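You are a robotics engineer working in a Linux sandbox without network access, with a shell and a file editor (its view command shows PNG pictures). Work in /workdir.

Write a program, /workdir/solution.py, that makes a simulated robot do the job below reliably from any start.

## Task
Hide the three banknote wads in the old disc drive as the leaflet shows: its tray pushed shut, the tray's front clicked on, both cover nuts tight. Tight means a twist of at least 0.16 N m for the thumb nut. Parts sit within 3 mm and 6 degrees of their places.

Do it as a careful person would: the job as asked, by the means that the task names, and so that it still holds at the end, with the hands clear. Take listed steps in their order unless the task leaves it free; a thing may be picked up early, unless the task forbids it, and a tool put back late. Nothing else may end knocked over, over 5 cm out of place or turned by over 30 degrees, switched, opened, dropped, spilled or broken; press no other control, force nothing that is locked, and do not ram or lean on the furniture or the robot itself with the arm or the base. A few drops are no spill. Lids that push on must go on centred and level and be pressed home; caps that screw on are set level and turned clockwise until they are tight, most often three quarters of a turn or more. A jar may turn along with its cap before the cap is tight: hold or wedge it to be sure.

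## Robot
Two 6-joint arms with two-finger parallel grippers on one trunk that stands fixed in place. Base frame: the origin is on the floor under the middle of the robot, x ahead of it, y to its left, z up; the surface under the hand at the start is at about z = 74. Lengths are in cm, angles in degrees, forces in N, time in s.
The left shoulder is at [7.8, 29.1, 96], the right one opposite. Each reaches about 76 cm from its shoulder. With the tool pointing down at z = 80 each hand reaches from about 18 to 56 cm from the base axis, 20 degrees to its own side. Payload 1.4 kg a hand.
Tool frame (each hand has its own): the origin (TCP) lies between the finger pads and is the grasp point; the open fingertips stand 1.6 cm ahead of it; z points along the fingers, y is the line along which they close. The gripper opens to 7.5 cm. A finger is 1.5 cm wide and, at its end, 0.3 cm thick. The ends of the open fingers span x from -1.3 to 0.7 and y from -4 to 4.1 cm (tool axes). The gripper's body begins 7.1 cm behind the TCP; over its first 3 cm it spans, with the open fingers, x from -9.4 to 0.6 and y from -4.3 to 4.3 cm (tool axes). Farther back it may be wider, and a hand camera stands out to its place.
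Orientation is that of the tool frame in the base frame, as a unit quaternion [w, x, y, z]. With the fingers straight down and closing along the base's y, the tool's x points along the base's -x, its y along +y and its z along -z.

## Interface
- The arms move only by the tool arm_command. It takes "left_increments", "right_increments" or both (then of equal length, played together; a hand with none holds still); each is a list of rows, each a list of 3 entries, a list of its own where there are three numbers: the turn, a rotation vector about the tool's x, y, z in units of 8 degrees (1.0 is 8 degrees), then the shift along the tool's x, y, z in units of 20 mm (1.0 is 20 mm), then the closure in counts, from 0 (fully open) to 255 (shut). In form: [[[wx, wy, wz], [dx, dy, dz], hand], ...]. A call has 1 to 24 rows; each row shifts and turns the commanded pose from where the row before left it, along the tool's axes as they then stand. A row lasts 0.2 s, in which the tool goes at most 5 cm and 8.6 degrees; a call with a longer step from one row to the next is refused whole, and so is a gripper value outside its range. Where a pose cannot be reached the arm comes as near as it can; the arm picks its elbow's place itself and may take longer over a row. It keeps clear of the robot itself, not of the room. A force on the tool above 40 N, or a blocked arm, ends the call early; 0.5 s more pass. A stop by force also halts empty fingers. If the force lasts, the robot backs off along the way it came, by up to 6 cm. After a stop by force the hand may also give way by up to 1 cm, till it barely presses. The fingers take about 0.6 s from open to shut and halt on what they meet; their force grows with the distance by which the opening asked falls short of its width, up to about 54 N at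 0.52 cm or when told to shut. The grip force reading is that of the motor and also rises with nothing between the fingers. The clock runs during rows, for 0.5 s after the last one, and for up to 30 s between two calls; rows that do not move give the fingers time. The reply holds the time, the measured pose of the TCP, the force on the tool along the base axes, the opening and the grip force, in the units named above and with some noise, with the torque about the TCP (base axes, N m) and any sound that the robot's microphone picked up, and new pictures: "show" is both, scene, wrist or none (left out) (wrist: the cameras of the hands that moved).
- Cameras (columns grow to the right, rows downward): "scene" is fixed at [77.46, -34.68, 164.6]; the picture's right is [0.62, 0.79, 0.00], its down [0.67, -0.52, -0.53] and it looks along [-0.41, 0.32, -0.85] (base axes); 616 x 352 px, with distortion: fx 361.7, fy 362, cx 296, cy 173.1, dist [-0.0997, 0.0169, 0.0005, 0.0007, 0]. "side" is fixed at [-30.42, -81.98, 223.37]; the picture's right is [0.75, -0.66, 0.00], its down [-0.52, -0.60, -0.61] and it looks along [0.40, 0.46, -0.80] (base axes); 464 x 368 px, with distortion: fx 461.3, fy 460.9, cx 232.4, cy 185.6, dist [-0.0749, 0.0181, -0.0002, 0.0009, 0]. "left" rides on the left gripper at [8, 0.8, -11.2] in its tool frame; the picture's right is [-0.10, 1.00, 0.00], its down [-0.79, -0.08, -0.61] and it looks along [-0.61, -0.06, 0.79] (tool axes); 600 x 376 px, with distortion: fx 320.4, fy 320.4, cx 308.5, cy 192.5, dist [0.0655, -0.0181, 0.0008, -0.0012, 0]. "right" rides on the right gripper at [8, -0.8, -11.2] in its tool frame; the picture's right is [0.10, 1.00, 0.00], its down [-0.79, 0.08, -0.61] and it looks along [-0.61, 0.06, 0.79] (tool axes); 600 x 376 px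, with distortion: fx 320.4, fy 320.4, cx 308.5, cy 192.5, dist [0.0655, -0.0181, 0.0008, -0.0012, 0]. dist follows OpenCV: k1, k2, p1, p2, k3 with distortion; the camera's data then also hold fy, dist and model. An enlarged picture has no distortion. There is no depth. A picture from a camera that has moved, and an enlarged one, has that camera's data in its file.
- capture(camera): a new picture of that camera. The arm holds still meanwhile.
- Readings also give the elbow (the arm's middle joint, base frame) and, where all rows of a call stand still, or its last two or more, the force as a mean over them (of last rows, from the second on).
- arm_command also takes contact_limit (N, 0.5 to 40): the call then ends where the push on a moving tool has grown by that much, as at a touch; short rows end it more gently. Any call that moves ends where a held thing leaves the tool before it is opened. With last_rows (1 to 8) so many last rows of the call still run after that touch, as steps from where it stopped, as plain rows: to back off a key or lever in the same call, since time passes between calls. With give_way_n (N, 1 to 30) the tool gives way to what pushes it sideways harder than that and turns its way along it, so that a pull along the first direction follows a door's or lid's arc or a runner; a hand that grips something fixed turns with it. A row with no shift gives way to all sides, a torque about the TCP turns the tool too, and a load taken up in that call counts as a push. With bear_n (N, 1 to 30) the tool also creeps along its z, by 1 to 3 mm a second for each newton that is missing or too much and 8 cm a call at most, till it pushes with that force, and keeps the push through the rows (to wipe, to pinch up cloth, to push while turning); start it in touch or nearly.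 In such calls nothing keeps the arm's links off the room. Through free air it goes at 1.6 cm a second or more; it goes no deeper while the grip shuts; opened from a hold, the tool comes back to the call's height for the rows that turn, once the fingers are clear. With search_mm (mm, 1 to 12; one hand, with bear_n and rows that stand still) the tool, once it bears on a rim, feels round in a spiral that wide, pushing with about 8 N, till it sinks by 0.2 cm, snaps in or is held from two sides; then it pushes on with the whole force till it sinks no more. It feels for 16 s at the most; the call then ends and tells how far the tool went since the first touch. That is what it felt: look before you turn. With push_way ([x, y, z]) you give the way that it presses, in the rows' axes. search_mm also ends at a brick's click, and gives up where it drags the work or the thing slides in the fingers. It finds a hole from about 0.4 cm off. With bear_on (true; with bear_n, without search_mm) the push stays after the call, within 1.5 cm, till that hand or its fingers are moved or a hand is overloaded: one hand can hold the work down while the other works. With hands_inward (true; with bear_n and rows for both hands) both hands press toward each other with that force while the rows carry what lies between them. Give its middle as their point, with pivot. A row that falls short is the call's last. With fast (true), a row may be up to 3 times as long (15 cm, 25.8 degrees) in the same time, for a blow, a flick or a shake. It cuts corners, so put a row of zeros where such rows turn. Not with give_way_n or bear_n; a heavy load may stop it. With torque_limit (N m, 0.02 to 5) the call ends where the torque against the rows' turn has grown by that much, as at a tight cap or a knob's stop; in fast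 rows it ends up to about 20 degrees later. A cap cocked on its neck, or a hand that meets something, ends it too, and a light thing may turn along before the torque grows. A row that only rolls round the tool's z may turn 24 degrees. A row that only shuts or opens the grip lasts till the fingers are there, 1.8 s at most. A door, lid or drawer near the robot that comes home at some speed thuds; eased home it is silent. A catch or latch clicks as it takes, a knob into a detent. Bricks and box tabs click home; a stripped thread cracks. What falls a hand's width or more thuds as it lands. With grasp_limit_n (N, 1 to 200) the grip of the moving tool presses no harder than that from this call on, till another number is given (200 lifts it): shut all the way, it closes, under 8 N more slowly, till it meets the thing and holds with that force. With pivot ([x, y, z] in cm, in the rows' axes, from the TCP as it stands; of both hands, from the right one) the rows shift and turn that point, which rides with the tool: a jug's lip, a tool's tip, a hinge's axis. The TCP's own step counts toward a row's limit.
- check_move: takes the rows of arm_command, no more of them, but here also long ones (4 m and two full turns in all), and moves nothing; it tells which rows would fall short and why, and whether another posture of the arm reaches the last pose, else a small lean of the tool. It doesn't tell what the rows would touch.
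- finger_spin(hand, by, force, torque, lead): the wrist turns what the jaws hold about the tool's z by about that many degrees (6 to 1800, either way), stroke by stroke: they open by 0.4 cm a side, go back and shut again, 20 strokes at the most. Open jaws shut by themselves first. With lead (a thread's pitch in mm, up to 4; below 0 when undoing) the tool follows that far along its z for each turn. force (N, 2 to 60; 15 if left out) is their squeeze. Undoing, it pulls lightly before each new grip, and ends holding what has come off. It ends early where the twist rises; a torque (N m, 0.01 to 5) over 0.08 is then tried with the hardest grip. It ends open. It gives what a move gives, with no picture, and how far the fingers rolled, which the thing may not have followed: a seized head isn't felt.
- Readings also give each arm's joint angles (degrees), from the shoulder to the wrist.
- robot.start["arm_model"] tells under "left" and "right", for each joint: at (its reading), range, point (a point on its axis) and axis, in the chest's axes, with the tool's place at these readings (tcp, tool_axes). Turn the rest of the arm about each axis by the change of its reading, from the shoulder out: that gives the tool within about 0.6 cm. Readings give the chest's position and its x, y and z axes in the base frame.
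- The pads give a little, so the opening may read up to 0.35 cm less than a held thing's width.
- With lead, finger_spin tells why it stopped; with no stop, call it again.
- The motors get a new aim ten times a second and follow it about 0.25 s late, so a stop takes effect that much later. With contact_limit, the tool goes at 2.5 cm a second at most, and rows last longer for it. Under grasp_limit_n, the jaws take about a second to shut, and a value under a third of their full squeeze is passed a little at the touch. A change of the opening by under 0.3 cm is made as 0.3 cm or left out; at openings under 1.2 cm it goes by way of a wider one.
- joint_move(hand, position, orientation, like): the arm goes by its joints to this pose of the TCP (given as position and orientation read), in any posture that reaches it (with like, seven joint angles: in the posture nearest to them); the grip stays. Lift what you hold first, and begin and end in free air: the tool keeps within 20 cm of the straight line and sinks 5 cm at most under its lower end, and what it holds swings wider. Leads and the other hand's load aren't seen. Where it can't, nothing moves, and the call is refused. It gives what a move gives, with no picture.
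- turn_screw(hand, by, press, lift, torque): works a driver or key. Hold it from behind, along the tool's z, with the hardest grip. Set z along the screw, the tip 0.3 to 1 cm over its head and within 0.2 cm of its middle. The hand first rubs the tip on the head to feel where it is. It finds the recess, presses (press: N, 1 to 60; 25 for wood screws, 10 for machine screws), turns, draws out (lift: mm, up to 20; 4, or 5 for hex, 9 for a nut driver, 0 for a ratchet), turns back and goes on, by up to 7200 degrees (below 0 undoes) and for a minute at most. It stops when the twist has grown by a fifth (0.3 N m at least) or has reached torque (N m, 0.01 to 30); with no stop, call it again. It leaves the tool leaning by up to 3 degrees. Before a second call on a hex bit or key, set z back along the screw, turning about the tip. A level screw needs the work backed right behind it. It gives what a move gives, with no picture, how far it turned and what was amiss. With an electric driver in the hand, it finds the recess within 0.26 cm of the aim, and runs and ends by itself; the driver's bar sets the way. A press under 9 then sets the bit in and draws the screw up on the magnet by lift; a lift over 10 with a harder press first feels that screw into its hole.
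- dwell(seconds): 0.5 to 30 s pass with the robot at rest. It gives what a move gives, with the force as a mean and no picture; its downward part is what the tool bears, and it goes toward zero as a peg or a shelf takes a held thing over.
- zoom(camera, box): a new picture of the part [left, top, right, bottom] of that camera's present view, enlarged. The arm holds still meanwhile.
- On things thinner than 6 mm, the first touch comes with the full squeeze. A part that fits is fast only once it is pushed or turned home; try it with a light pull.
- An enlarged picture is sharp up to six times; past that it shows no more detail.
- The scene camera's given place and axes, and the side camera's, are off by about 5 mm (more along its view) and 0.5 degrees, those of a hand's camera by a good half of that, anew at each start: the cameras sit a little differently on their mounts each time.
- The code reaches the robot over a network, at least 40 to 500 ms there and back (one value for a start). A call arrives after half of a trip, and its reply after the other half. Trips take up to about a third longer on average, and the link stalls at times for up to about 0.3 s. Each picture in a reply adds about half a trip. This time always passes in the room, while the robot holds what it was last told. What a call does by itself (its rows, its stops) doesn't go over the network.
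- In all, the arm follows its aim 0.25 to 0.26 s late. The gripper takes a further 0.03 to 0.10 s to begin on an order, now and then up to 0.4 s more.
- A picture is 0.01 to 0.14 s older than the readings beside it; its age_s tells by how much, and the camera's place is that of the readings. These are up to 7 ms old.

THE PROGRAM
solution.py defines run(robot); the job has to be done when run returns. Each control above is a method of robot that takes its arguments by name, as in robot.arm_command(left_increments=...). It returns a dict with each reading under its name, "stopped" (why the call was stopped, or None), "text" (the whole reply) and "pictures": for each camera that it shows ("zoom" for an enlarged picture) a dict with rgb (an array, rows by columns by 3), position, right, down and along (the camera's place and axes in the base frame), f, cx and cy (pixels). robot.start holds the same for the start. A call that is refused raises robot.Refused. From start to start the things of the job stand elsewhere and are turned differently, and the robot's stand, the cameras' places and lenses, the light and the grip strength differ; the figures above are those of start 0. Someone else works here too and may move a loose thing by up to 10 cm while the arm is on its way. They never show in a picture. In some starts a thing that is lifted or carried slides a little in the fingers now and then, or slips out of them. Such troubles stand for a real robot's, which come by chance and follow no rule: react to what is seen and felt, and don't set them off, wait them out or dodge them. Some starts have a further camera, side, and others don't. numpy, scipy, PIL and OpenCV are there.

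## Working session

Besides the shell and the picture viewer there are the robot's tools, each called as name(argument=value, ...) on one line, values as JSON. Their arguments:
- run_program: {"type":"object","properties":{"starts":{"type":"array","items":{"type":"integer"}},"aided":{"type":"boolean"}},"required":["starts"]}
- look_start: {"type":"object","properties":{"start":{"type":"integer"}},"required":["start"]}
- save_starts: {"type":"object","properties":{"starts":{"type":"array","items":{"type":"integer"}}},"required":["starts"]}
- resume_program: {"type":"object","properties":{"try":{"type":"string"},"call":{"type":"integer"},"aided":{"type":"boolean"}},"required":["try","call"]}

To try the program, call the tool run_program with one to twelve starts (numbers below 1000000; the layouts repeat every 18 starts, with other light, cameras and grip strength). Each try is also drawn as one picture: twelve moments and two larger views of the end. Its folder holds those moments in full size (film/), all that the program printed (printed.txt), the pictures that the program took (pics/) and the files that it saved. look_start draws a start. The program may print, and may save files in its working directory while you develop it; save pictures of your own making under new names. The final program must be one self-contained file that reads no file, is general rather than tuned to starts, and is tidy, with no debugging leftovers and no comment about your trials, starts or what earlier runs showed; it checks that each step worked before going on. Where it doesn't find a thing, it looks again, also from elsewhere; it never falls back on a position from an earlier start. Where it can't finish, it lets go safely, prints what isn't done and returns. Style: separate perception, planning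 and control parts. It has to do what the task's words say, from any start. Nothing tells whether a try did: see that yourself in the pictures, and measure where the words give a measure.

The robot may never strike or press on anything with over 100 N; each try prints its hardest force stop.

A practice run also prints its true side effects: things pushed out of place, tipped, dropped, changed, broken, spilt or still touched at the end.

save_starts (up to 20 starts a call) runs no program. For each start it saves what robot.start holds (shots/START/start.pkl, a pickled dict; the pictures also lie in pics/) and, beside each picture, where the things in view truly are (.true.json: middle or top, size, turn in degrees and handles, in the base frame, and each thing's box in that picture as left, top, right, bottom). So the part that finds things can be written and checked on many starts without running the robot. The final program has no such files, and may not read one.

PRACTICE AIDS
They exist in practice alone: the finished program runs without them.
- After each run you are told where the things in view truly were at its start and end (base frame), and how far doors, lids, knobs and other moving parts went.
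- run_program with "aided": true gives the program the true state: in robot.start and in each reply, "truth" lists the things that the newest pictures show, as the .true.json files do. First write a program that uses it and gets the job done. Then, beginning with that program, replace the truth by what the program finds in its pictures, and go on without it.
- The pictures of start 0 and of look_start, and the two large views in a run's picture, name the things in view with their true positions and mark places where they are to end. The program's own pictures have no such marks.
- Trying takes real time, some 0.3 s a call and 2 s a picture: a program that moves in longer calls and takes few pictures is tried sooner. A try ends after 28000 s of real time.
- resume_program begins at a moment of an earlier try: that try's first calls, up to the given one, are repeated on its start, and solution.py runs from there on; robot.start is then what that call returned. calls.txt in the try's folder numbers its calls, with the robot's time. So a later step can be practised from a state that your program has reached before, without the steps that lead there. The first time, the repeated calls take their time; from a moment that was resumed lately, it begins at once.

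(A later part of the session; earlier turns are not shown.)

```bash
cd /workdir && sed -n 420,500p src/i_job.py && cat src/f_find.py
```

```text
            fresh, place = nut.holder is None, self.fetch(nut)
            place = shifted(place, spiral(attempt, 0.04))
            self.line_up(nut, place, nut.approach[0 if fresh else -1:])
            if self.try_thread(nut, place):
                self.release(nut)
                nut.pose = raised(nut.goal, THREAD_LENGTH)
                return
            if attempt % 4 == 3 or not nut.seen:
                self.set_down(nut, self.planner.place_aside(nut))
        raise Unfinished("the nut does not take its thread")

    def run_down(self, nut):
        """Turns a nut down its stud, stroke by stroke, and tightens it with the hardest grip."""
        grasp, heading, span = self.planner.stroke(nut)
        if grasp is None:
            raise Unfinished("no hand can turn the nut")
        arm, snug = grasp.arm, False

        def tool(angle, lift=0.0):
            return flat_pose(*nut.pose[:3, 3] + UP * lift, heading - angle) @ grasp.tool

        self.travel(arm, tool(0, 2))
        arm.open(grasp.wide)
        self.look(arm)
        arm.settle(tool(0, 1.6), 0.15, 1, 3)
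        arm.glide(tool(0), 0.5)
        for _ in range(int(2 * 360 * THREAD_LENGTH / THREAD_PITCH / span)):
            nut.doubt = nut.doubt + spread(0.05, 0.1)
            self.look(arm)
            arm.settle(tool(0), 0.12, 1, 4)
            arm.shut(60 if snug else 30)
            if not grasp.fits(arm.opening):
                nut.missed = True
                raise Mishap("the nut is not between the fingers")
            tight = snug and arm.wring(nut.pose[:3, 3], TIGHT + 0.2) > TIGHT + 0.11
            snug = not snug and arm.turn_against([tool(angle, -0.15) for angle in np.linspace(0, span, 24)[1:]], 0.15)
            turned = offset_between(arm.tool, tool(0))[5]
            arm.relax()
            arm.open(grasp.wide)
            if tight:
                return arm.glide(raised(arm.tool, 3), 0.5)
            nut.pose = raised(nut.pose, -THREAD_PITCH * turned / 360)
            arm.follow([tool(angle) for angle in np.linspace(turned, 0, int(abs(turned) / 6.5) + 2)[1:]])
        raise Unfinished("the nut does not come tight")

    def screw_on(self, nut):
        if nut.missed:
            self.recover(nut)
        if nut.holder or np.hypot(*(nut.pose - nut.goal)[:2, 3]) > 0.6:
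            self.start_thread(nut)
        self.run_down(nut)

    def clear_hands(self):
        for arm in self.arms:
            part = self.load(arm)
            if part:
                self.set_down(part, self.planner.place_aside(part))
        for arm in self.arms:
            self.park(arm)


def run(robot):
    job = Job(robot)
    steps_left = job.steps()
    try:
        while steps_left:
            job.persist(steps_left[0][1])
            steps_left.pop(0)
    except (Unfinished, robot.Refused) as trouble:
        print(f"Stopped: {trouble}. Not done: " + "; ".join(name for name, _ in steps_left))
    try:
        job.persist(job.clear_hands)
    except (Unfinished, robot.Refused) as trouble:
        print(f"The hands are not clear: {trouble}")

class Part:
    """A loose part: what it looks like, how it is held and put in, and what is known of where it is.

    holds: frames in the part, each at the fingertips' lowest point with y along their closing, and the width there.
    approach: the offsets from the goal by which it is brought in. rests: the ways it can lie on a level surface.
    """

    def __init__(self, name, shape, goal, holds, squeeze, approach, rests=(np.eye(4),), symmetry=180):
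        self.name, self.shape, self.goal, self.rests, self.symmetry = name, shape, goal, rests, symmetry
        self.holds, self.squeeze, self.approach = holds, squeeze, np.array(approach, float)
        self.radius = np.linalg.norm(shape.points[:, :2], axis=1).max()
        self.pose, self.doubt, self.grasp, self.tone, self.last_view = None, None, None, None, None
        self.seen, self.missed, self.inspected, self.slid = False, False, False, False

    @property
    def holder(self):
        return self.grasp and self.grasp.arm

    def rest_at(self, place):
        """The way of lying that comes nearest to this pose."""
        return max(self.rests, key=lambda rest: rest[2, :3] @ place[2, :3])

    def trade(self, other):
        """Swaps what is known of this part and of one that looks like it."""
        for name in ("pose", "doubt", "tone"):
            mine = getattr(self, name)
            setattr(self, name, getattr(other, name))
            setattr(other, name, mine)

    def body(self, slack=None):
        return Body(self.shape, self.pose, None if slack is None else self.doubt + slack, self.holder is not None)

    def stand(self):
        """The room taken by the rails that the part lies on at first."""
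        (x0, y0, _), (x1, y1, _) = self.shape.corners[[0, -1]]
        return Body(Shape([((x0, x1), (y0, y1), (-STAND_HEIGHT, -0.05), WOOD)]), self.pose)

    def is_unsure(self):
        """Whether it has slid in the hand and is too slender for the hand's camera to tell just how."""
        return self.slid and self.shape is FRONT

    def lying_spread(self, place, shift, lift, tilt, yaw):
        """The covariance, along the part's axes, of a part that lies on a level surface."""
        A = adjoint(pose(R=place[:3, :3].T))
        return A @ spread((shift, shift, lift), (tilt, tilt, yaw if self.symmetry else 0.1)) @ A.T

    def held_spread(self, slide):
        """The covariance, along the part's axes, of a part that may have slid so far between the pads."""
        A = adjoint(inverse(self.pose) @ pose(PAD_MIDDLE))
        return A @ spread(np.array([1, 0.3, 1]) * slide, np.array([3, 12, 3]) * slide) @ A.T

    def goals(self, yaw=0.0):
        """The poses that count as its goal: any turn of a round part, else the one nearest to this yaw."""
        if not self.symmetry:
            return [self.goal @ flat_pose(0, 0, 0, angle) for angle in range(0, 360, 30)]
        flip = self.shape is CARD and abs(wrap(yaw - yaw_of(self.goal))) > 90
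        return [self.goal @ flat_pose(0, 0, 0, 180 * flip)]


class Scene:
    """The board, the drive with its tray, the loose parts and the stands that some of them lay on."""

    def __init__(self, parts):
        self.parts, self.tray_out, self.stands = parts, TRAY_TRAVEL, []

    def fixed(self):
        tray = pose((0, -self.tray_out, 0))
        return [Body(BOARD), Body(DRIVE), Body(TRAY, tray), Body(TRAY_BED, tray)]

    def lying(self, but=None):
        return [part for part in self.parts if part is not but and part.pose is not None and part.holder is None]

    def solids(self, but=None):
        return self.fixed() + [part.body() for part in self.lying(but)]

    def near(self, points, margin, but):
        """The solids that come within margin of the box round these points."""
        low, high = points.min(0) - margin, points.max(0) + margin
        outlines = ((body, body.corners()[:, :len(low)]) for body in self.solids(but) + self.stands)
        return [body for body, outline in outlines if (outline.min(0) < high).all() and (outline.max(0) > low).all()]

    def clearance(self, points, but=None):
        """Least distance, up to 2 cm, from these points to the table, anything on it, the leaflet or the wall."""
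        x, y, z = points.T
        room = min(z.min() + BOARD_THICKNESS, (BOARD_X[1] + 2.5 + 0.5 * z - x).min(), BOARD_Y[1] + 9 - y.max())
        return min(2.0, room, *(body.shape.distance(apply(inverse(body.pose), points)).min()
                                for body in self.near(points, 2, but)))

    def surface(self, places, but=None):
        """Height of what lies uppermost at each of these places (x, y)."""
        heights, eye = np.full(len(places), -BOARD_THICKNESS), np.r_[np.mean(places, axis=0), 2000]
        rays = unit(np.c_[places, np.zeros(len(places))] - eye)
        for body in self.near(places, 0.5, but):
            back = inverse(body.pose)
            depth = body.shape.cast(apply(back, eye), rays @ back[:3, :3].T)[0]
            heights = np.maximum(heights, eye[2] + depth * rays[:, 2])
        return heights


def locate_board(picture, scene):
    """The world's pose in the robot's base frame, from the fixed camera, and how well it matches."""
    camera, height = camera_pose(picture), TABLE_TOP + BOARD_THICKNESS
    view = View(picture, inverse(pose((47, 0, height))) @ camera)
    A = adjoint(inverse(view.carrier))
    doubt = A @ spread((25, 25, 0.1), (0.05, 0.05, 15)) @ A.T + spread(0.6, 0.5)
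    match = register(view, scene.solids(), doubt, 24, steps(15, 3), heights=(0,), tries=5)
    world, eye = camera @ inverse(view.carrier), camera[:3, 3]
    middle = eye + (world[:3, 3] - eye) * (height - eye[2]) / (world[2, 3] - eye[2])
    return flat_pose(*middle, yaw_of(world)), match


def tone(view, body, others):
    """A body's colour, as logarithms of red and blue over green less those of the board.

    It is None where most of the body is hidden or would look like what lies behind it, as black does on shaded steel.
    """
    pixels = view.pixels(apply(view.to_camera(body), body.shape.corners))
    pixels = grid(*np.linspace(pixels.min(0), pixels.max(0), 36).T)
    rays = unit(np.c_[(pixels - view.centre) / view.focal, np.ones(len(pixels))])
    (depth, paint), (other_depth, other_paint) = view.cast([body], rays), view.cast(others, rays)
    within = view.shows(pixels) & np.isfinite(depth)
    alike = (abs(paint - other_paint).sum(1) < 30) | ((other_paint == STEEL).all(1) & (body.shape is FRONT))
    own = within & (depth < other_depth) & ~alike
    places = grid(np.arange(*BOARD_X, 1.3)[1:-1], np.arange(*BOARD_Y, 1.3)[1:-1], [0])
    board, bare = view.colours(Body(BOARD), places, [*others, body])
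    if own.sum() < max(30, 0.35 * within.sum()) or bare.sum() < 20:
        return None
    colour = np.log((np.median(view.sample(pixels[None])[0][own], axis=0) + 1) / (np.median(board[bare], axis=0) + 1))
    return colour[[0, 2]] - colour[1]


def yellowness(colour):
    return colour[0] + 0.4 * colour[1]


def looks_like(part, colour):
    """Tells the black front from a shadow on the blue board, and a wad from one of the other colour."""
    if colour is None:
        return False
    if part.shape is FRONT:
        return colour[0] - colour[1] > 0.2
    if part.shape in (THICK_WAD, SLIM_WAD):
        return colour[1] < -0.25 and (part.tone is None or abs(yellowness(colour) - yellowness(part.tone)) < 0.12)
    return True


def sort_wads(first, second, slim):
    """Makes the yellowest of the three wads the slim one, and the thick one nearer to the tray the first."""
    yellowest = max((first, second, slim), key=lambda wad: yellowness(wad.tone))
    if yellowest is not slim:
        yellowest.trade(slim)
        for wad in (yellowest, slim):
            wad.pose = flat_pose(*wad.pose[:2, 3], 0, yaw_of(wad.pose)) @ wad.rests[0]
            wad.doubt = wad.doubt + wad.lying_spread(wad.pose, 0.2, 0.1, 0.2, 1)
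    if first.pose[1, 3] > second.pose[1, 3]:
        first.trade(second)


def numerals_side(view, body):
    """Above zero if a wad's dark numerals lie on its -x side, as in the leaflet."""
    (near, near_seen), (far, far_seen) = (
        view.colours(body, grid(side * np.arange(1.3, 2.3, 0.1), steps(1.9, 0.1), body.shape.high[-1:, 2]), [body])
        for side in SIDES)
    seen = near_seen & far_seen
    return np.log(far[seen, 0].mean() / near[seen, 0].mean()) if seen.sum() > 100 else 0.0


def candidates(view, part, scene, centre, reach, highest):
    """Likely places of a part within reach of centre, from a coarse scan of the view."""
    found, tile = [], 14.0
    for middle in centre + grid(*(steps(max(0.0, r - tile / 2), tile) for r in np.broadcast_to(reach, 2))):
        local = apply(inverse(view.camera), np.c_[middle + grid(steps(5, 2.5), steps(5, 2.5)), np.zeros(25)])
        shown = (local[:, 2] > 3) & view.shows(view.pixels(local))
        if shown.sum() < 2:
            continue
        seen_at, distance = apply(view.camera, local[shown]).mean(0), np.linalg.norm(local[shown], axis=1).mean()
        small = view.reduced(int(np.ceil(min(part.radius, 6) * view.focal[0] / distance / 45)))
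        step = 2.5 * distance / small.focal[0]
        places = middle + grid(steps(tile / 2, step), steps(tile / 2, step))
        places = np.c_[places, scene.surface(places, part)]
        places = places[(places[:, 2] < highest) & (places[:, 0] < BOARD_X[1] - 1)]
        yaws = np.arange(0, min(180, part.symmetry + 1), 9 if part.radius < 6 else 6)
        for yaw, rest in itertools.product(yaws, part.rests[:3]) if len(places) else ():
            body = Body(part.shape, flat_pose(*seen_at, yaw) @ rest)
            edges = body.edges(small, [body, Body(GROUND)]).thinned(50)
            scores = small.scan([edges], (places - seen_at) @ view.camera[:3, :3])
            found += [(scores[k], flat_pose(*places[k], yaw)) for k in peaks(scores, places, 2, part.radius)]
    if not found:
        return []
    apart = np.array([np.r_[place[:2, 3], part.radius / 2 * np.cos(np.radians(2 * yaw_of(place) + (0, 90)))]
                      for _, place in found])
    return [found[k][1] for k in peaks([score for score, _ in found], apart, 6, 0.5 * part.radius)]


def fit_part(view, part, scene, place, tilt=0.2):
    """Fits a part that lies near this pose, with the camera held fixed."""
    on_stand = part.rests[0][2, 3] > -part.shape.corners[:, 2].min()
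    body = Body(part.shape, place, part.lying_spread(place, 1.0, 0.03 + 0.2 * on_stand + tilt / 12, tilt, 8))
    track(view, [body], spread(1e-3, 1e-3), (7, 5, 3, 2, 1.5), scene.solids(part))
    return body


def fit_any_way_up(view, part, scene, place):
    """The best fit of a part at this place in each of the ways it can lie."""
    asides = (-0.5, 0, 0.5) if len(part.rests) > 1 else (0,)
    return [max((fit_part(view, part, scene, place @ flat_pose(aside, 0, 0, yaw) @ rest) for aside in asides),
                key=lambda body: body.evidence) for rest in part.rests for yaw in (0, 180)]


def fit_lengthwise(view, part, scene, place):
    """The best fit of a long part that may lie some way off this pose along its length."""
    return max((fit_part(view, part, scene, place @ pose((0, along, 0))) for along in steps(7, 1)),
               key=lambda body: body.evidence)


def is_seen_through(view, body, solids):
    """Whether the view shows edges that the body would hide if it were truly there."""
    hidden, found = 0.0, 0.0
    for solid in solids:
        edges = solid.edges(view, solids)
        local = apply(view.to_camera(solid), edges.points)
        behind = view.cast([body], unit(local))[0] < np.linalg.norm(local, axis=1) - 0.02
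        hidden += edges.in_picture(view)[2][behind].sum()
        found += edges.search(view, 1.5)[2][behind].sum()
    return found > 0.55 * hidden + 2


def search(view, part, scene, centre, reach, highest=0.1):
    """The best fit of a part within reach of centre, on a surface no higher than highest, or None."""
    def plausible(body):
        if view.share_shown(body) < (0.45 if part.radius > 7 else 0.8):
            return False
        solids = scene.solids(part)
        return (looks_like(part, tone(view, body, solids)) and not is_seen_through(view, body, solids)
                and scene.clearance(apply(body.pose, np.vstack([part.shape.points, inside])), part) > -0.45)

    inside, fits = (part.shape.corners + part.shape.corners.mean(0) * 9) / 10, []
    for place, rest in itertools.product(candidates(view, part, scene, centre, reach, highest), part.rests[:3]):
        level = fit_part(view, part, scene, place @ rest)
        leaning = fit_part(view, part, scene, place @ rest, tilt=12) if highest > 1 else level
        fits.append((leaning if leaning.match > level.match + 0.06 else level, place[2, 3]))
    for body, floor in sorted(fits, key=lambda fit: -fit[0].evidence):
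        if body.match < 0.4 or not plausible(body):
            continue
        if part.shape is FRONT:
            body = fit_lengthwise(view, part, scene, body.pose)
        if part.symmetry > 180:
            place = flat_pose(*body.pose[:2, 3], floor, yaw_of(body.pose))
            body = max([body, *fit_any_way_up(view, part, scene, place)], key=lambda fit: fit.evidence)
        if part.shape in (THICK_WAD, SLIM_WAD) and numerals_side(view, body) < 0:
            body = fit_part(view, part, scene, body.pose @ flat_pose(0, 0, 0, 180))
        if body.match > (0.5 if part.shape is FRONT else 0.6):
            return body
    return None


class Eye:
    """A hand's camera. Each look tells where the hand and the parts in view truly are."""

    BOARD_SLACK = spread((0.1, 0.1, 0.02), (0.05, 0.05, 0.4))

    def __init__(self, arm, other, scene, picture):
        self.arm, self.other, self.scene = arm, other, scene
        self.mount = find_mount(picture, inverse(arm.read_pose) @ camera_pose(picture), arm.opening)[0]
        self.view, self.match = None, 0.0

    def look(self, picture):
        """Takes in a picture. Returns False if it shows the scene otherwise than expected."""
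        arm = self.arm
        expected, doubt = arm.filter.expect(arm.joints, arm.lean)
        self.view = view = View(picture, expected, self.mount)
        view.hide_gripper(arm.opening)
        view.hide_other_hand(self.other.tool, self.other.opening)
        fixed = self.scene.fixed()
        fixed[0].spread = self.BOARD_SLACK
        parts = {part: part.body(part.held_spread(0.03) if part.holder else part.lying_spread(part.pose, 0.05, 0.02, 0.1, 0.4))
                 for part in self.scene.parts if part.pose is not None and part.holder in (None, arm) and not part.missed}
        for part, body in parts.items():
            if body.held:
                self._find_in_hand(part, body, fixed)
        bodies = fixed + [body for body in parts.values() if view.share_shown(body) > 0]
        self.match = self._place_camera(bodies, doubt)
        if self.match >= 0.4:
            arm.filter.learn(view.carrier, view.doubt)
        else:
            view.carrier = expected
        for part, body in parts.items():
            if self.match >= 0.4 or body.held:
                self._note(part, body)
        return self.match >= 0.4 or sum(body.seen for body in bodies if not body.held) < 50

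    def _find_in_hand(self, part, body, fixed):
        """Looks further afield for a held part, unless it looks just as it did in the last view."""
        def fit(place, slide, reaches=(7, 5, 3, 2, 1.5)):
            trial = Body(part.shape, place, part.doubt + part.held_spread(slide), held=True)
            track(self.view, [trial], spread(1e-3, 1e-3), reaches, fixed)
            return trial

        earlier, part.last_view = part.last_view, self.view
        if earlier is not None and self.view.likeness(earlier, body) > 0.8:
            return
        staying, about = fit(part.pose, 0.06, (3, 2, 1.5)), pose(PAD_MIDDLE)
        slides = [about @ pose((x, 0, z), turn(y=angle)) @ inverse(about)
                  for x, z, angle in grid((-0.5, 0, 0.5), (0, 0.5), (-12, 0, 12))]
        best = max((fit(slide @ part.pose, 0.4) for slide in slides), key=lambda trial: trial.match)
        if best.match > max(0.4, staying.match + 0.12):
            body.pose, body.spread, part.slid = best.pose, part.doubt + part.held_spread(0.3), True
        else:
            body.pose, body.spread = staying.pose, part.doubt + part.held_spread(0.06)

    def _place_camera(self, bodies, doubt):
        view, resting = self.view, [body for body in bodies if not body.held]
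        sigma = np.sqrt(np.diag(doubt))
        reach = 2.5 * (sigma[:3].max() + np.radians(sigma[3:].max()) * max(0.0, view.carrier[2, 3]))
        expected, places = view.carrier, [body.pose for body in bodies]
        if reach < 0.6:
            track(view, bodies, doubt)
            if overall_match(resting) > 0.55:
                return overall_match(resting)
            view.carrier = expected
            for body, place in zip(bodies, places):
                body.pose = place
        wide = reach > 2.5
        register(view, bodies, doubt, np.clip(reach, 1.2, 7), steps(2.5 * sigma[3:].max() - 2, 3) if wide else (0,),
                 heights=(-2, 0, 2) if wide else (-0.5, 0.5), coarse=2 if wide else 1, tries=5 if wide else 3)
        return overall_match(resting)

    def _note(self, part, body):
        part.seen = body.match > 0.45 and body.seen > 1.5 * part.radius
        if part.seen:
            part.pose, part.doubt = body.pose, body.doubt


def find(views, part, scene, centre, reach, highest=0.1, wary=True):
    """Searches these views for a part and notes its best fit. Returns whether there is one.

    Any dark gap looks a little like the black front, so a wary search asks for more evidence of it.
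    """
    fits = [(search(view, part, scene, np.array(centre, float), reach, highest), view) for view in views]
    fits = [(body, view) for body, view in fits if body is not None and body.evidence > 20 * (wary and part.shape is FRONT)]
    if fits:
        body, view = max(fits, key=lambda fit: fit[0].evidence)
        part.pose, part.doubt = body.pose, body.doubt + part.lying_spread(body.pose, 0.25, 0.05, 0.2, 1.5)
        part.seen, part.missed, part.inspected = True, False, False
        part.tone = tone(view, body, scene.solids(part)) if part.tone is None else part.tone
    return bool(fits)


def find_in_air(view, part, scene, place):
    """Where a view shows a part that the other hand holds out at about this place."""
    fits = [Body(part.shape, moved(place, np.r_[aside, 0, 0, 0, 0, 0]), spread(0.35, 2)) for aside in (-0.4, 0, 0.4)]
    for body in fits:
        track(view, [body], spread(1e-3, 1e-3), (10, 7, 5, 3, 2), scene.solids(), [view.carrier, place])
    best = max(fits, key=lambda body: body.evidence)
    return best.pose if best.match > 0.5 else place


def find_tray(view, scene):
    """How far the tray stands out of the drive, and how well it matches there."""
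    board, drive, tray, bed = scene.fixed()
    shifts = np.outer(scene.tray_out - np.arange(0, TRAY_TRAVEL + 0.1, 0.1), (0, 1, 0))
    scores = view.scan([body.edges(view, [board, drive, tray, bed]) for body in (tray, bed)], shifts @ view.camera[:3, :3])
    tray.pose = bed.pose = shifted(tray.pose, shifts[scores.argmax()])
    tray.spread = bed.spread = spread((0.03, 0.5, 0.03), 0.1)
    match = track(view, [tray, bed], spread(1e-3, 1e-3), others=[board, drive])
    return -np.average([tray.pose[1, 3], bed.pose[1, 3]], weights=[1 / tray.doubt[1, 1], 1 / bed.doubt[1, 1]]), match
```

```bash
cd /workdir && cat src/c_models.py src/d_track.py
```

```text
def brackets(y, half, arm, thickness, z, colour):
    """Four corner brackets round a pocket with these half sizes."""
    boxes = []
    for a, b in CORNERS:
        inner, outer = np.array(half) * (a, b), np.add(half, thickness) * (a, b)
        boxes.append(((inner[0], outer[0]), (y + inner[1] - b * arm, y + outer[1]), z, colour))
        boxes.append(((inner[0] - a * arm, inner[0]), (y + inner[1], y + outer[1]), z, colour))
    return boxes


def wall(x, y):
    return [(x, y, (0, 4.12), STEEL), (x, y, (4.12, 4.14), BRIGHT)]


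def wad(height, colour):
    """A stack of notes: shaded sides under a brighter top note."""
    x, y = (-3.24, 3.24), (-2.54, 2.54)
    return Shape([(x, y, (0, height - 0.02), np.multiply(colour, (0.62, 0.72, 0.62))), (x, y, (height - 0.02, height), colour)])


TABLE_TOP, BOARD_THICKNESS, STAND_HEIGHT = 74.0, 0.8, 0.6
BOARD_X, BOARD_Y = (-18.48, 11.48), (-43.0, 37.0)
POCKETS, STUDS, STUD_TOP = (-4.4, 2.6), [(-5.2, 8.7), (5.2, 8.7)], 5.1
THREAD_LENGTH, THREAD_PITCH = 0.6, 0.1
TRAY_TRAVEL, TRAY_MIDDLE, TRAY_FACE = 12.5, -3.12, -10.0

BOARD = Shape([(BOARD_X, BOARD_Y, (-BOARD_THICKNESS, -0.02), WOOD),
               (np.add(BOARD_X, (0.56, -0.56)), np.add(BOARD_Y, (0.56, -0.56)), (-0.1, 0), BLUE),
               *(((a * 7.35, a * 8.15), (b * 7.6, b * 10.05), (0, 0.8), WOOD) for a, b in CORNERS),
               *(((a * 5.4, a * 8.15), (b * 10.05, b * 10.85), (0, 0.8), WOOD) for a, b in CORNERS)])
DRIVE = Shape([((-7.3, 7.3), (-10, 10), (0, 0.26), STEEL), *wall((-7.3, 7.3), (9.73, 10)),
               *(box for a in SIDES for box in wall((a * 7.03, a * 7.3), (-10, 10))),
               *(((a * 6.23, a * 7.03), (-9.9, 4.2), (2.47, 2.72), BLACK) for a in SIDES),
               *(box for y in POCKETS for box in brackets(y, (3.36, 2.66), 1.2, 0.25, (0.26, 0.81), BLACK))],
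              [*((a * 4.8, y, 0.49, (0.26, 1.5), BLACK) for a in SIDES for y in (-7.8, 6.6)),
               (-4.8, 6.6, 0.2, (1.5, 2.0), BLACK), (4.8, -7.8, 0.2, (1.5, 2.0), BLACK),
               *((x, y, 0.68, (0.26, 4.2), BLACK) for x, y in STUDS),
               *((x, y, 0.29, (4.2, STUD_TOP), BRIGHT) for x, y in STUDS)])
TRAY = Shape([((-6.39, 6.39), (TRAY_FACE, 3.77), (2.82, 3.64), BLACK),
              ((-4, 4), (-10.9, TRAY_FACE), (2.84, 3.04), BLACK)],
             [(a * 3.0, -10.55, 0.21, (3.04, 3.85), BLACK) for a in SIDES], [(0, TRAY_MIDDLE, 6.13, (3.0, 3.64))])
TRAY_BED = Shape(brackets(TRAY_MIDDLE, (3.33, 2.62), 0.97, 0.25, (3.05, 3.35), BLACK),
                 [(0, TRAY_MIDDLE, 5.6, (3.02, 3.05), BEIGE)])
THICK_WAD, SLIM_WAD = wad(1.07, NOTE_GREEN), wad(0.58, NOTE_YELLOW)
CARD = Shape([((-5.6, 5.6), (-8, 8), (0, 0.17), GREEN),
              *(((a * 0.8, a * 2.8), (-a * 3.81, -a * 5.81), (0.17, 0.33), BLACK) for a in SIDES),
              *(((a * 3.53, a * 4.19), (a * 3.04, a * 5.59), (0.17, 0.56), WHITE) for a in SIDES)],
             [(0, 0, 1.4, (0.17, 1.1), GREEN), (0, 0, 1.4, (1.1, 1.12), BRIGHT)],
             [(a * 4.8, -a * 7.2, 0.3, (0, 0.17)) for a in SIDES])
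COVER = Shape([((-7.56, 7.56), (-10.12, 10.12), (1.2, 1.4), BEIGE), ((-0.91, 0.91), (-4.04, 4.29), (1.4, 2.58), BLACK),
               *(((a * 7.35, a * 7.56), (-10.12, 10.12), (0, 1.2), BEIGE) for a in SIDES),
               ((-7.56, 7.56), (9.91, 10.12), (0, 1.2), BEIGE)],
              bores=[(x, 8.59, 0.41, (1.2, 1.4)) for x, _ in STUDS])
FRONT = Shape([((0.45, 0.6), (-7.15, 7.15), (-0.76, 0.76), BLACK), ((-0.6, 0.45), (-4.12, 4.12), (-0.4, 0.76), BLACK),
               *(((-0.6, 0.45), (a * 4.12, a * 7.15), (-0.76, 0.76), BLACK) for a in SIDES),
               ((0.6, 0.61), (-6, 6), (-0.11, 0.11), BRIGHT)],
              [(-0.1, a * 3.0, 0.27, z, HOLE) for a in SIDES for z in ((-0.405, -0.4), (0.76, 0.765))])
NUT = Shape(cylinders=[(0, 0, 0.62, (0, 0.4), BRASS), (0, 0, 1.16, (0.4, 1.39), BRASS), (0, 0, 0.33, (1.46, 1.47), BLACK)])
UPRIGHT, UPSIDE_DOWN = pose((0, 0, 0.76)), pose((0, 0, 0.76), turn(y=180))
FACE_UP, FACE_DOWN = pose((0, 0, 0.6), turn(y=-90)), pose((0, 0, 0.6), turn(y=90))
GROUND = Shape([((-300, 300), (-300, 300), (-1.0, -0.9), BLUE)])

# A finger in tool axes, with y counted outward from its pad: its outline seen from the hand's camera, and
# cross sections given as z, front x, back x and thickness.
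FINGER_OUTLINE = np.array([(0.7, 2.42, -5.4), (0.68, 0.74, -1.35), (0.64, 0.27, 1.4), (0.64, 0, 1.4),
                           (-0.46, 0, 1.4), (-1.72, 0, 0.01), (-2.55, 0.06, -0.9), (-4.12, 0.17, -2.7)])
FINGER_SECTIONS = np.array([(1.53, 0.64, -0.46, 0.27), (-1.35, 0.68, -2.95, 0.74), (-5.4, 0.7, -7.2, 2.42),
                            (-7.1, 0.7, -9.4, 3.0)])
HAND_POINTS = np.vstack([grid((-9.4, -4.4, 0.6), (-4.3, 0, 4.3), (-7.1, -10.1)),
                         grid((6.0,), (-3, 0, 3), (-12.5,)), grid((10.0,), (-3, 0, 3), (-9.5, -12.5))])
HAND_OUTLINE = np.vstack([grid((0.6,), (-4, 4), (1.5,)), grid((-8, -4.4, 0.6), (-5.9, 5.9), (-4, -10)),
                          grid((9.6,), (-3, 3), (-10.5, -12.5))])
PAD_MIDDLE, CAMERA_PLACE = np.array([0.0, 0.0, 1.1]), np.array([8.0, 0.0, -11.2])
WIDEST = 7.49


def finger_points(opening, side, heights):
    """Corners of one finger's cross sections at these places along the tool."""
    front, back, thickness = (np.interp(-heights, -FINGER_SECTIONS[:, 0], column) for column in FINGER_SECTIONS.T[1:])
    return np.vstack([np.c_[back + (front - back) * share, side * (opening / 2 + thickness * out), heights]
                      for share in (0, 0.5, 1) for out in (0, 1)])


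def gripper_points(opening):
    heights = np.r_[FINGER_SECTIONS[0, 0] - np.arange(10) * 0.5, -4.2, -5.4]
    return np.vstack([*(finger_points(opening, side, heights) for side in SIDES), HAND_POINTS])


def room_from_trunk(tools):
    """How far a hand at these poses (base frame) stays from the robot's bench and from the arms' columns on it."""
    x, y, z = np.moveaxis(tools[:, :3, :3] @ HAND_OUTLINE.T + tools[:, :3, 3:], 1, 0)
    return np.minimum(np.maximum(x - 17.3, z - 85.5), np.maximum(np.hypot(x - 6, abs(y) - 30) - 6.6, z - 103.3)).min(1)


class Kinematics:
    """One arm: a turning base, three parallel joints and two wrist joints whose axes cross."""

    def __init__(self, model, chest):
        self.used = [k for k, (low, high) in enumerate(model["range"]) if high > low]
        self.limits = np.array(model["range"])[self.used]
        self.zero = np.array(model["at"])[self.used]
        self.axes = unit(np.array(model["axis"])[self.used]) @ chest[:3, :3].T
        self.points = apply(chest, np.array(model["point"])[self.used])
        self.tool = chest @ pose(model["tcp"], Rotation.from_matrix(np.transpose(model["tool_axes"])).as_matrix())
        straight = np.r_[self.zero[:4], self.limits[4].mean(), self.zero[5]]
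        (self.tool, self.axes, self.points), self.zero = self.chain(straight), straight
        self.wrist = self.points[5] + self.axes[5] * ((self.points[4] - self.points[5]) @ self.axes[5])
        self.out = np.cross(self.axes[1], UP)
        links = np.diff(np.vstack([self.points[:4], self.wrist]), axis=0)
        self.links = links @ self.out - 1j * links[:, 2]
        self.straight_elbow = self.zero[2] - np.degrees(np.angle(self.links[2] / self.links[1]))

    def chain(self, joints):
        """The tool's pose, the joints' axes and a point on each, for one posture or an array of them."""
        angles = np.radians(joints - self.zero)
        turns = Rotation.from_rotvec((self.axes * angles[..., None]).reshape(-1, 3)).as_matrix()
        links = np.zeros((*angles.shape, 4, 4))
        links[..., :3, :3], links[..., 3, 3] = turns.reshape(*angles.shape, 3, 3), 1
        links[..., :3, 3] = self.points - np.einsum("...ij,...j->...i", links[..., :3, :3], self.points)
        for k in range(1, 6):
            links[..., k, :, :] = links[..., k - 1, :, :] @ links[..., k, :, :]
        axes, points = (np.einsum("...ij,...j->...i", links[..., :3, :3], v) for v in (self.axes, self.points))
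        return links[..., 5, :, :] @ self.tool, axes, points + links[..., :3, 3]

    def forward(self, joints):
        return self.chain(joints)[0]

    def jacobian(self, joints):
        """The tool's twist, along its own axes, for one degree of each joint."""
        tool, axes, points = self.chain(joints)
        return np.vstack([tool[:3, :3].T @ np.radians(np.cross(axes, tool[:3, 3] - points)).T, tool[:3, :3].T @ axes.T])

    def solve(self, tool):
        """Joint angles for one tool pose or an array of them; a pose out of reach gets a straight elbow."""
        motion = tool.reshape(-1, 4, 4) @ inverse(self.tool)
        wrist = motion[:, :3, :3] @ self.wrist + motion[:, :3, 3] - self.points[0]
        base = np.arctan2(wrist @ np.cross(self.axes[0], self.out), wrist @ self.out)
        frame = self.axes[[4, 1, 5]]
        rest = Rotation.from_rotvec(-base[:, None] * self.axes[0]).as_matrix() @ motion[:, :3, :3]
        pitch, swing, roll = Rotation.from_matrix(frame @ rest @ frame.T).as_euler("YXZ").T
        offset, upper, fore, hand = self.links
        span = np.hypot(wrist[:, 0], wrist[:, 1]) - 1j * wrist[:, 2] - offset - hand * np.exp(1j * pitch)
        cosine = (abs(span) ** 2 - abs(upper) ** 2 - abs(fore) ** 2) / (2 * abs(upper * fore))
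        elbow = np.arccos(np.clip(cosine, -1, 1)) - np.angle(fore / upper)
        shoulder = np.angle(span / (upper + fore * np.exp(1j * elbow)))
        joints = self.zero + np.degrees(np.c_[base, shoulder, elbow, pitch - shoulder - elbow, swing, roll])
        middle = self.limits.mean(1)
        return (middle + wrap(joints - middle)).reshape(*tool.shape[:-2], 6)

    def room(self, joints):
        """How far, in degrees, the postures are from each joint's limit or from a straight elbow."""
        low = np.where(np.arange(6) == 2, self.straight_elbow + 14, self.limits[:, 0])
        return np.minimum(joints - low, self.limits[:, 1] - joints)

    def weight_torques(self, joints):
        """Rough torques (N m) of the links' weights about the joints."""
        tool, axes, points = self.chain(joints)
        masses = ((1, 1.2, points[..., 1:3, :].mean(-2)), (2, 1.0, points[..., 2:4, :].mean(-2)),
                  (3, 0.4, points[..., 3, :]), (5, 1.0, tool[..., :3, :] @ (-4.4, 0, -13, 1)))
        return sum(0.0981 * mass * (np.cross(centre[..., None, :] - points, -UP) * axes).sum(-1) * (np.arange(6) <= link)
                   for link, mass, centre in masses)


# ======================================================================================================================
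# Perception
# ======================================================================================================================

class Body:
    """A shape with a pose, in the world or (when held) in the hand. With a spread, a fit may move it."""

    def __init__(self, shape, place=None, spread=None, held=False):
        self.shape, self.spread, self.held = shape, spread, held
        self.pose = np.eye(4) if place is None else place
        self.match, self.seen, self.doubt = 0.0, 0.0, spread

    @property
    def evidence(self):
        return (self.match - 0.45) * self.seen

    def corners(self):
        return apply(self.pose, self.shape.corners)

    def edges(self, view, scene):
        """The outline points that the view should show, with the colour step expected across each."""
        to_camera = view.to_camera(self)
        points, strides, outs = self.shape.outline(inverse(to_camera)[:3, 3])
        local = apply(to_camera, points)
        shown = (local[:, 2] > 3) & view.shows(view.pixels(local))
        local, points, strides, outs = local[shown], points[shown], strides[shown], outs[shown]
        rays = unit(local)
        across = unit(np.cross(rays, strides @ to_camera[:3, :3].T))
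        across *= np.sign((across * (outs @ to_camera[:3, :3].T)).sum(1, keepdims=True))
        probes = [rays + across * offset / view.focal[0] for offset in (-0.01, -1.3, 1.3)]
        depth, colour = view.cast(scene, unit(np.vstack(probes)), self)
        on_edge, inside, outside = colour.reshape(3, -1, 3)
        contrast = (outside - inside) / (outside + inside + 30)
        keep = abs(depth[:len(rays)] + view.FAVOUR - np.linalg.norm(local, axis=1)) < 0.12
        keep &= (np.linalg.norm(contrast, axis=1) > 0.13) & (abs(on_edge - inside).sum(1) < 1)
        grey = contrast.mean(1, keepdims=True)
        hue = np.linalg.norm(contrast - grey, axis=1, keepdims=True)
        coloured = hue > 0.7 * abs(grey)
        contrast = unit(np.stack([contrast - 0.85 * grey * coloured, contrast - grey * (~coloured & (hue > 0.13))], 1))
        if self.shape is NUT:
            contrast[np.isfinite(view.cast([self], unit(probes[2]))[0])] = unit(np.outer(SIDES[::-1], np.ones(3)))
        return Edges(self, points[keep], strides[keep], outs[keep], contrast[keep])


class Fingers(Body):
    """The two dark fingers, as the camera of their own hand sees them."""

    def __init__(self, opening, spread):
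        super().__init__(None, None, spread, held=True)
        self.opening = opening

    def edges(self, view, scene):
        points, strides, outs = [], [], []
        for side in SIDES:
            outline = (FINGER_OUTLINE + (0, self.opening / 2, 0)) * (1, side, 1)
            for start, end in zip(outline, outline[1:]):
                count = max(1, int(np.linalg.norm(end - start) / 0.2))
                for share in (np.arange(count) + 0.5) / count:
                    points.append(start + (end - start) * share)
                    strides.append((end - start) / count * 2)
                    outs.append(side * unit(np.cross(points[-1] - view.mount[:3, 3], end - start)))
        return Edges(self, np.array(points), np.array(strides), np.array(outs), unit(np.ones((len(points), 2, 3))))


class View:
    """One picture, freed of distortion, and the pose of what carries the camera."""

    FAVOUR = 0.15

    def __init__(self, picture, carrier, mount=None):
        self.focal = np.array([picture["f"], picture.get("fy", picture["f"])])
        self.centre = np.array([picture["cx"], picture["cy"]])
        self.rgb = picture["rgb"].astype(np.float32)
        self.usable = np.ones(self.rgb.shape[:2], np.uint8)
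        if picture.get("dist") is not None:
            lens = np.array([[self.focal[0], 0, self.centre[0]], [0, self.focal[1], self.centre[1]], [0, 0, 1]])
            source = cv2.initUndistortRectifyMap(lens, np.array(picture["dist"]), None, lens,
                                                 self.usable.shape[::-1], cv2.CV_32FC1)
            self.rgb = cv2.remap(self.rgb, *source, cv2.INTER_CUBIC, borderMode=cv2.BORDER_REPLICATE)
            self.usable = cv2.erode(cv2.remap(self.usable, *source, cv2.INTER_NEAREST), np.ones((5, 5)))
        self.smooth = cv2.GaussianBlur(np.maximum(self.rgb, 0), (0, 0), 0.7)
        self.carrier, self.mount = carrier, np.eye(4) if mount is None else mount
        self.doubt, self.maps, self.smaller = None, None, {}

    @property
    def camera(self):
        return self.carrier @ self.mount

    def reduced(self, factor):
        """The same view with fewer pixels."""
        if factor <= 1:
            return self
        if factor not in self.smaller:
            height, width = np.array(self.usable.shape) // factor
            rgb, usable = (cv2.resize(image[:height * factor, :width * factor], (width, height),
                                      interpolation=cv2.INTER_AREA) for image in (self.rgb, self.usable))
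            (f, fy), (cx, cy) = self.focal / factor, (self.centre + 0.5) / factor - 0.5
            self.smaller[factor] = View({"rgb": rgb, "f": f, "fy": fy, "cx": cx, "cy": cy}, self.carrier, self.mount)
            self.smaller[factor].usable = usable
        self.smaller[factor].carrier = self.carrier
        return self.smaller[factor]

    def pixels(self, local):
        return np.clip(local[..., :2] / np.maximum(local[..., 2:], 1e-3), -3, 3) * self.focal + self.centre

    def to_camera(self, body):
        return inverse(self.mount if body.held else self.camera) @ body.pose

    def sample(self, pixels):
        return cv2.remap(self.smooth, pixels.astype(np.float32), None, cv2.INTER_LINEAR)

    def shows(self, pixels):
        column, row = np.round(pixels[..., 0]).astype(int), np.round(pixels[..., 1]).astype(int)
        height, width = self.usable.shape
        inside = (column > 1) & (column < width - 2) & (row > 1) & (row < height - 2)
        return inside & (self.usable[row * inside, column * inside] > 0)

    def share_shown(self, body):
        return self.shows(self.pixels(apply(self.to_camera(body), body.shape.points))).mean()

    def hull(self, local, margin=0.0):
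        """A mask of the hull of these points (camera axes)."""
        mask, local = np.zeros_like(self.usable), local[local[:, 2] > 0.3]
        if len(local) > 2:
            outline = cv2.convexHull(np.round(self.pixels(local)).astype(np.int32))
            cv2.fillConvexPoly(mask, outline, 1)
            cv2.polylines(mask, [outline], True, 1, max(1, int(2 * margin * self.focal[0] / 320)))
        return mask

    def likeness(self, earlier, body):
        """How well the fine detail on a held body agrees with that in an earlier view of the same camera."""
        mask = self.hull(apply(self.to_camera(body), body.shape.points)) & self.usable & earlier.usable
        mask = cv2.erode(mask, np.ones((9, 9))) > 0
        now, before = (unit((cv2.GaussianBlur(image, (0, 0), 0.8) - cv2.GaussianBlur(image, (0, 0), 2.0))[mask].ravel())
                       for image in (np.log(self.smooth + 8), np.log(earlier.smooth + 8)))
        return now @ before

    def hide(self, local, margin):
        self.usable[self.hull(local, margin) > 0] = 0

    def hide_fingers(self, to_camera, opening, margin):
        for side, k in itertools.product(SIDES, range(len(FINGER_SECTIONS) - 1)):
            self.hide(apply(to_camera, finger_points(opening, side, FINGER_SECTIONS[k:k + 2, 0])), margin)

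    def hide_gripper(self, opening):
        self.hide_fingers(inverse(self.mount), opening, 2.5)
        self.hide(apply(inverse(self.mount), grid((-9.4, 0.6), (-9, 9), (-5.8, -12))), 2.5)

    def hide_other_hand(self, tool, opening):
        self.hide_fingers(inverse(self.camera) @ tool, opening, 8)
        self.hide(apply(inverse(self.camera) @ tool, grid(np.linspace(-9.4, 0.6, 5), (-5, 0, 5), np.linspace(-6, -30, 7))), 8)

    def cast(self, bodies, rays, favoured=None):
        """Depth and colour along each ray. A favoured body shows even where it has sunk a little into another."""
        depth, colour = np.full(len(rays), np.inf), np.tile(np.array(TABLE, float), (len(rays), 1))
        for body in bodies:
            back = inverse(self.to_camera(body))
            distance, found = body.shape.cast(back[:3, 3], rays @ back[:3, :3].T)
            distance = distance - self.FAVOUR * (body is favoured)
            nearer = distance < depth
            depth[nearer], colour[nearer] = distance[nearer], found[nearer]
        return depth, colour

    def colours(self, body, points, scene):
        """The colours at these points of a body, and which of the points can be seen."""
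        local = apply(self.to_camera(body), points)
        pixels = self.pixels(local)
        free = self.cast(scene, unit(local))[0] > np.linalg.norm(local, axis=1) - 0.15
        return self.sample(pixels[None])[0], self.shows(pixels) & free

    def scan(self, edges, shifts):
        """How well the edges fit, at a coarse scale, after each of these shifts (camera axes)."""
        self.maps = self.maps or EdgeMaps(self)
        total, weights = np.zeros(len(shifts), np.float32), 5.0
        for e in edges:
            _, normals, weight = e.in_picture(self)
            for k, point in enumerate(apply(self.to_camera(e.body), e.points)):
                total += self.maps.strength(self.pixels(point + shifts), normals[k], e.contrast[k, 0]) * weight[k]
            weights += weight.sum()
        return total / weights


class EdgeMaps:
    """For each direction and colour step, how strong an edge lies near each place of a view."""

    CELL, UNSEEN = 3, 0.08

    def __init__(self, view):
        self.usable, self.maps = view.usable > 0, {}
        level = cv2.blur(view.smooth, (7, 7)) + 15
        self.slopes = [cv2.Sobel(view.smooth, cv2.CV_32F, *way) / 4 / level for way in ((1, 0), (0, 1))]

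    def strength(self, pixels, normal, contrast):
        key = (round(np.arctan2(normal[1], normal[0]) * 8 / np.pi) % 16, *np.round(contrast * 2.2))
        if key not in self.maps:
            gx, gy = (cv2.transform(slope, np.float32([unit(np.array(key[1:]))])) for slope in self.slopes)
            c, s = np.float32([np.cos(key[0] * np.pi / 8), np.sin(key[0] * np.pi / 8)])
            strength = np.maximum(gx * c + gy * s - 1.5 * abs(gy * c - gx * s) - 0.03, 0)
            strength = np.where(self.usable, strength / (strength + 0.12), np.float32(self.UNSEEN))
            strength = cv2.blur(cv2.dilate(strength, np.ones((self.CELL, self.CELL))), (self.CELL, self.CELL))
            self.maps[key] = np.pad(strength[1::self.CELL, 1::self.CELL], 1, constant_values=self.UNSEEN)
        coarse = self.maps[key]
        cells = np.clip((pixels + 0.5) / self.CELL + 1, 0, np.subtract(coarse.shape[::-1], 1)).astype(int)
        return coarse[cells[:, 1], cells[:, 0]]


class Edges:
    """Outline points of a body, each with the stride to the next, the way out and the colour step that way.

    Two steps are given for each, since shade and the gleam of metal may turn the brightness round.
    """

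    def __init__(self, body, points, strides, outs, contrast):
        self.body, self.points, self.strides, self.outs, self.contrast = body, points, strides, outs, contrast

    def thinned(self, count):
        keep = slice(None, None, len(self.points) // count + 1)
        return Edges(self.body, self.points[keep], self.strides[keep] * keep.step, self.outs[keep], self.contrast[keep])

    def in_picture(self, view):
        """Pixels, outward normals and weights of the points."""
        to_camera = view.to_camera(self.body)
        pixels = view.pixels(apply(to_camera, self.points))
        along = (view.pixels(apply(to_camera, self.points + self.strides * 0.1)) - pixels) * 10
        normals = unit(along[:, ::-1] * (1, -1))
        out = view.pixels(apply(to_camera, self.points + self.outs * 0.01)) - pixels
        normals *= np.where((out * normals).sum(1, keepdims=True) < 0, -1, 1)
        return pixels, normals, np.minimum(1.0, np.linalg.norm(along, axis=1) / 6)

    def search(self, view, reach):
        """Finds the edge across each point. Returns the found pixels, the normals and a weight for each."""
        pixels, normals, weights = self.in_picture(view)
        if not len(pixels):
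            return pixels, normals, weights
        span = np.arange(-int(2 * reach) - 3, int(2 * reach) + 4)
        line = pixels[:, None] + normals[:, None] * span[:, None]
        sideways = normals[:, None, ::-1] * (1.2, -1.2)
        profile = sum(view.sample(line + sideways * k) for k in (-1, 0, 1)) / 3
        level = cv2.blur(profile, (9, 1), borderType=cv2.BORDER_REPLICATE)[:, 1:-1] + 15
        slope = (profile[:, 2:] - profile[:, :-2]) * view.shows(line)[:, 1:-1, None]
        sharp = (slope @ self.contrast.transpose(0, 2, 1)).max(2)
        strength = (slope / level @ self.contrast.transpose(0, 2, 1)).max(2)[:, 1:-1]
        left, middle, right = sharp[:, :-2], sharp[:, 1:-1], sharp[:, 2:]
        peak = (middle >= left) & (middle > right) & (strength > 0.05) & (middle > 4)
        score = peak * strength / (strength * peak + 0.25) * np.exp(-0.5 * (span[2:-2] / reach) ** 2)
        best = (np.arange(len(pixels)), score.argmax(1))
        offset = span[2:-2][best[1]] + (right - left)[best] / np.maximum(2 * (2 * middle - left - right)[best], 1e-6)
        found = peak[best] * np.minimum(1.0, strength[best] / 0.2)
        return pixels + normals * (offset * peak[best])[:, None], normals, weights * found


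def track(view, bodies, carrier_spread, reaches=(8, 5, 3, 2, 1.5), others=(), expected=None):
    """Fits the camera's carrier and all movable bodies to the edges in a view; others only hide things.

    expected holds the poses that the spreads refer to, carrier first, if the fit is to begin elsewhere.
    """
    scene = [body for body in (*bodies, *others) if body.shape is not None]
    movable = [body for body in bodies if body.spread is not None]
    expected = expected or [view.carrier] + [body.pose for body in movable]
    weights = [np.linalg.inv(s) for s in [carrier_spread] + [body.spread for body in movable]]
    size = 6 * len(expected)
    for number, reach in enumerate(reaches):
        if number % 2 == 0:
            edges = [body.edges(view, scene) for body in bodies]
        found = [e.search(view, reach) for e in edges]
        for softness in (1.0, 0.6, 0.4):
            H, g = np.zeros((size, size)), np.zeros(size)
            for k, now in enumerate([view.carrier] + [body.pose for body in movable]):
                H[6 * k:6 * k + 6, 6 * k:6 * k + 6] = weights[k]
                g[6 * k:6 * k + 6] = weights[k] @ twist_between(now, expected[k])
            for e, (targets, normals, weight) in zip(edges, found):
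                to_camera = view.to_camera(e.body)
                local = apply(to_camera, e.points)
                miss = ((targets - view.pixels(local)) * normals).sum(1)
                pull = normals * view.focal / local[:, 2:]
                pull = np.c_[pull, -(pull * local[:, :2]).sum(1) / local[:, 2]]
                in_camera = np.c_[pull, np.radians(np.cross(local, pull))]
                J = np.zeros((len(miss), size))
                if not e.body.held:
                    J[:, :6] = -in_camera @ adjoint(inverse(view.mount))
                if e.body.spread is not None:
                    k = 6 * movable.index(e.body) + 6
                    J[:, k:k + 6] = in_camera @ adjoint(to_camera)
                weight = weight / (1 + (miss / (reach * softness)) ** 2) ** 2 / (1.0 + 0.4 * reach) ** 2
                H += J.T @ (J * weight[:, None])
                g += J.T @ (miss * weight)
            step = np.linalg.solve(H, g)
            view.carrier = moved(view.carrier, step[:6])
            for k, body in enumerate(movable, 1):
                body.pose = moved(body.pose, step[6 * k:6 * k + 6])
    doubt = np.linalg.inv(H)
    view.doubt = doubt[:6, :6]
    for k, body in enumerate(movable, 1):
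        body.doubt = doubt[6 * k:6 * k + 6, 6 * k:6 * k + 6]
    for e, (targets, normals, weight) in zip(edges, found):
        pixels, _, full = e.in_picture(view)
        close = np.exp(-0.5 * (((targets - pixels) * normals).sum(1) / (0.6 + view.focal[0] / 800)) ** 2)
        e.body.seen = full.sum()
        e.body.match = (weight * close).sum() / (full.sum() + 2)
    return overall_match(bodies)


def overall_match(bodies):
    return sum(body.match * body.seen for body in bodies) / (sum(body.seen for body in bodies) + 5)


def peaks(scores, places, count, apart):
    """Indices of the best scores whose places lie apart from each other."""
    found, scores = [], np.array(scores, float)
    while len(found) < count and scores.max() > 0:
        found.append(scores.argmax())
        scores[np.linalg.norm(places - places[found[-1]], axis=1) < apart] = 0
    return found


def register(view, bodies, carrier_spread, reach, turns, others=(), heights=(-0.6, 0.6), coarse=1, tries=4):
    """Like track, for a camera whose pose is only roughly known: searches over turns and shifts first."""
    prior, places = view.carrier, [body.pose for body in bodies]
    expected = [prior] + [body.pose for body in bodies if body.spread is not None]
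    small = view.reduced(coarse)
    edges = [body.edges(small, [*bodies, *others]) for body in bodies if not body.held]
    points = np.vstack([apply(e.body.pose, e.points) for e in edges])
    if len(points) < 10:
        return 0.0
    middle = np.median(points, axis=0)
    step = 3 * np.linalg.norm(middle - view.camera[:3, 3]) / small.focal[0]
    shifts = grid(steps(reach, step), steps(reach, step), heights)
    guesses = []
    for angle in turns:
        small.carrier = pose(middle, turn(z=angle)) @ pose(-middle) @ prior
        scores = small.scan(edges, -shifts @ small.camera[:3, :3])
        guesses += [(scores[k], shifted(small.carrier, shifts[k])) for k in peaks(scores, shifts[:, :2], 2, 2.5 * step)]

    def fit(on, guess, reaches):
        on.carrier = guess
        for body, place in zip(bodies, places):
            body.pose = place
        return track(on, bodies, carrier_spread, reaches, others, expected), on.carrier

    fits = [fit(small, guess, (7, 5, 3, 2)) for _, guess in sorted(guesses, key=lambda g: -g[0])[:tries]]
    return fit(view, max(fits, key=lambda f: f[0])[1], (5, 3, 2, 1.5))[0]


def camera_pose(picture):
    axes = np.c_[picture["right"], picture["down"], picture["along"]]
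    return pose(picture["position"], Rotation.from_matrix(axes).as_matrix())


def find_mount(picture, mount, opening):
    """The camera's true place on the hand, from where it sees the fingers, and how well they match."""
    view = View(picture, np.eye(4), mount)
    fingers = Fingers(opening, spread(0.5, 0.35))
    shifts = grid(steps(1.1, 0.1), steps(1.1, 0.1), steps(1.4, 0.2))
    scores = view.scan([fingers.edges(view, [])], shifts)
    fits = []
    for k in peaks(scores, shifts, 3, 0.35):
        fingers.pose = pose(mount[:3, :3] @ shifts[k])
        match = track(view, [fingers], spread(1, 1), (5, 3, 2, 1.5), expected=[view.carrier, np.eye(4)])
        fits.append((inverse(fingers.pose) @ mount, match))
    return max(fits, key=lambda f: f[1])
```

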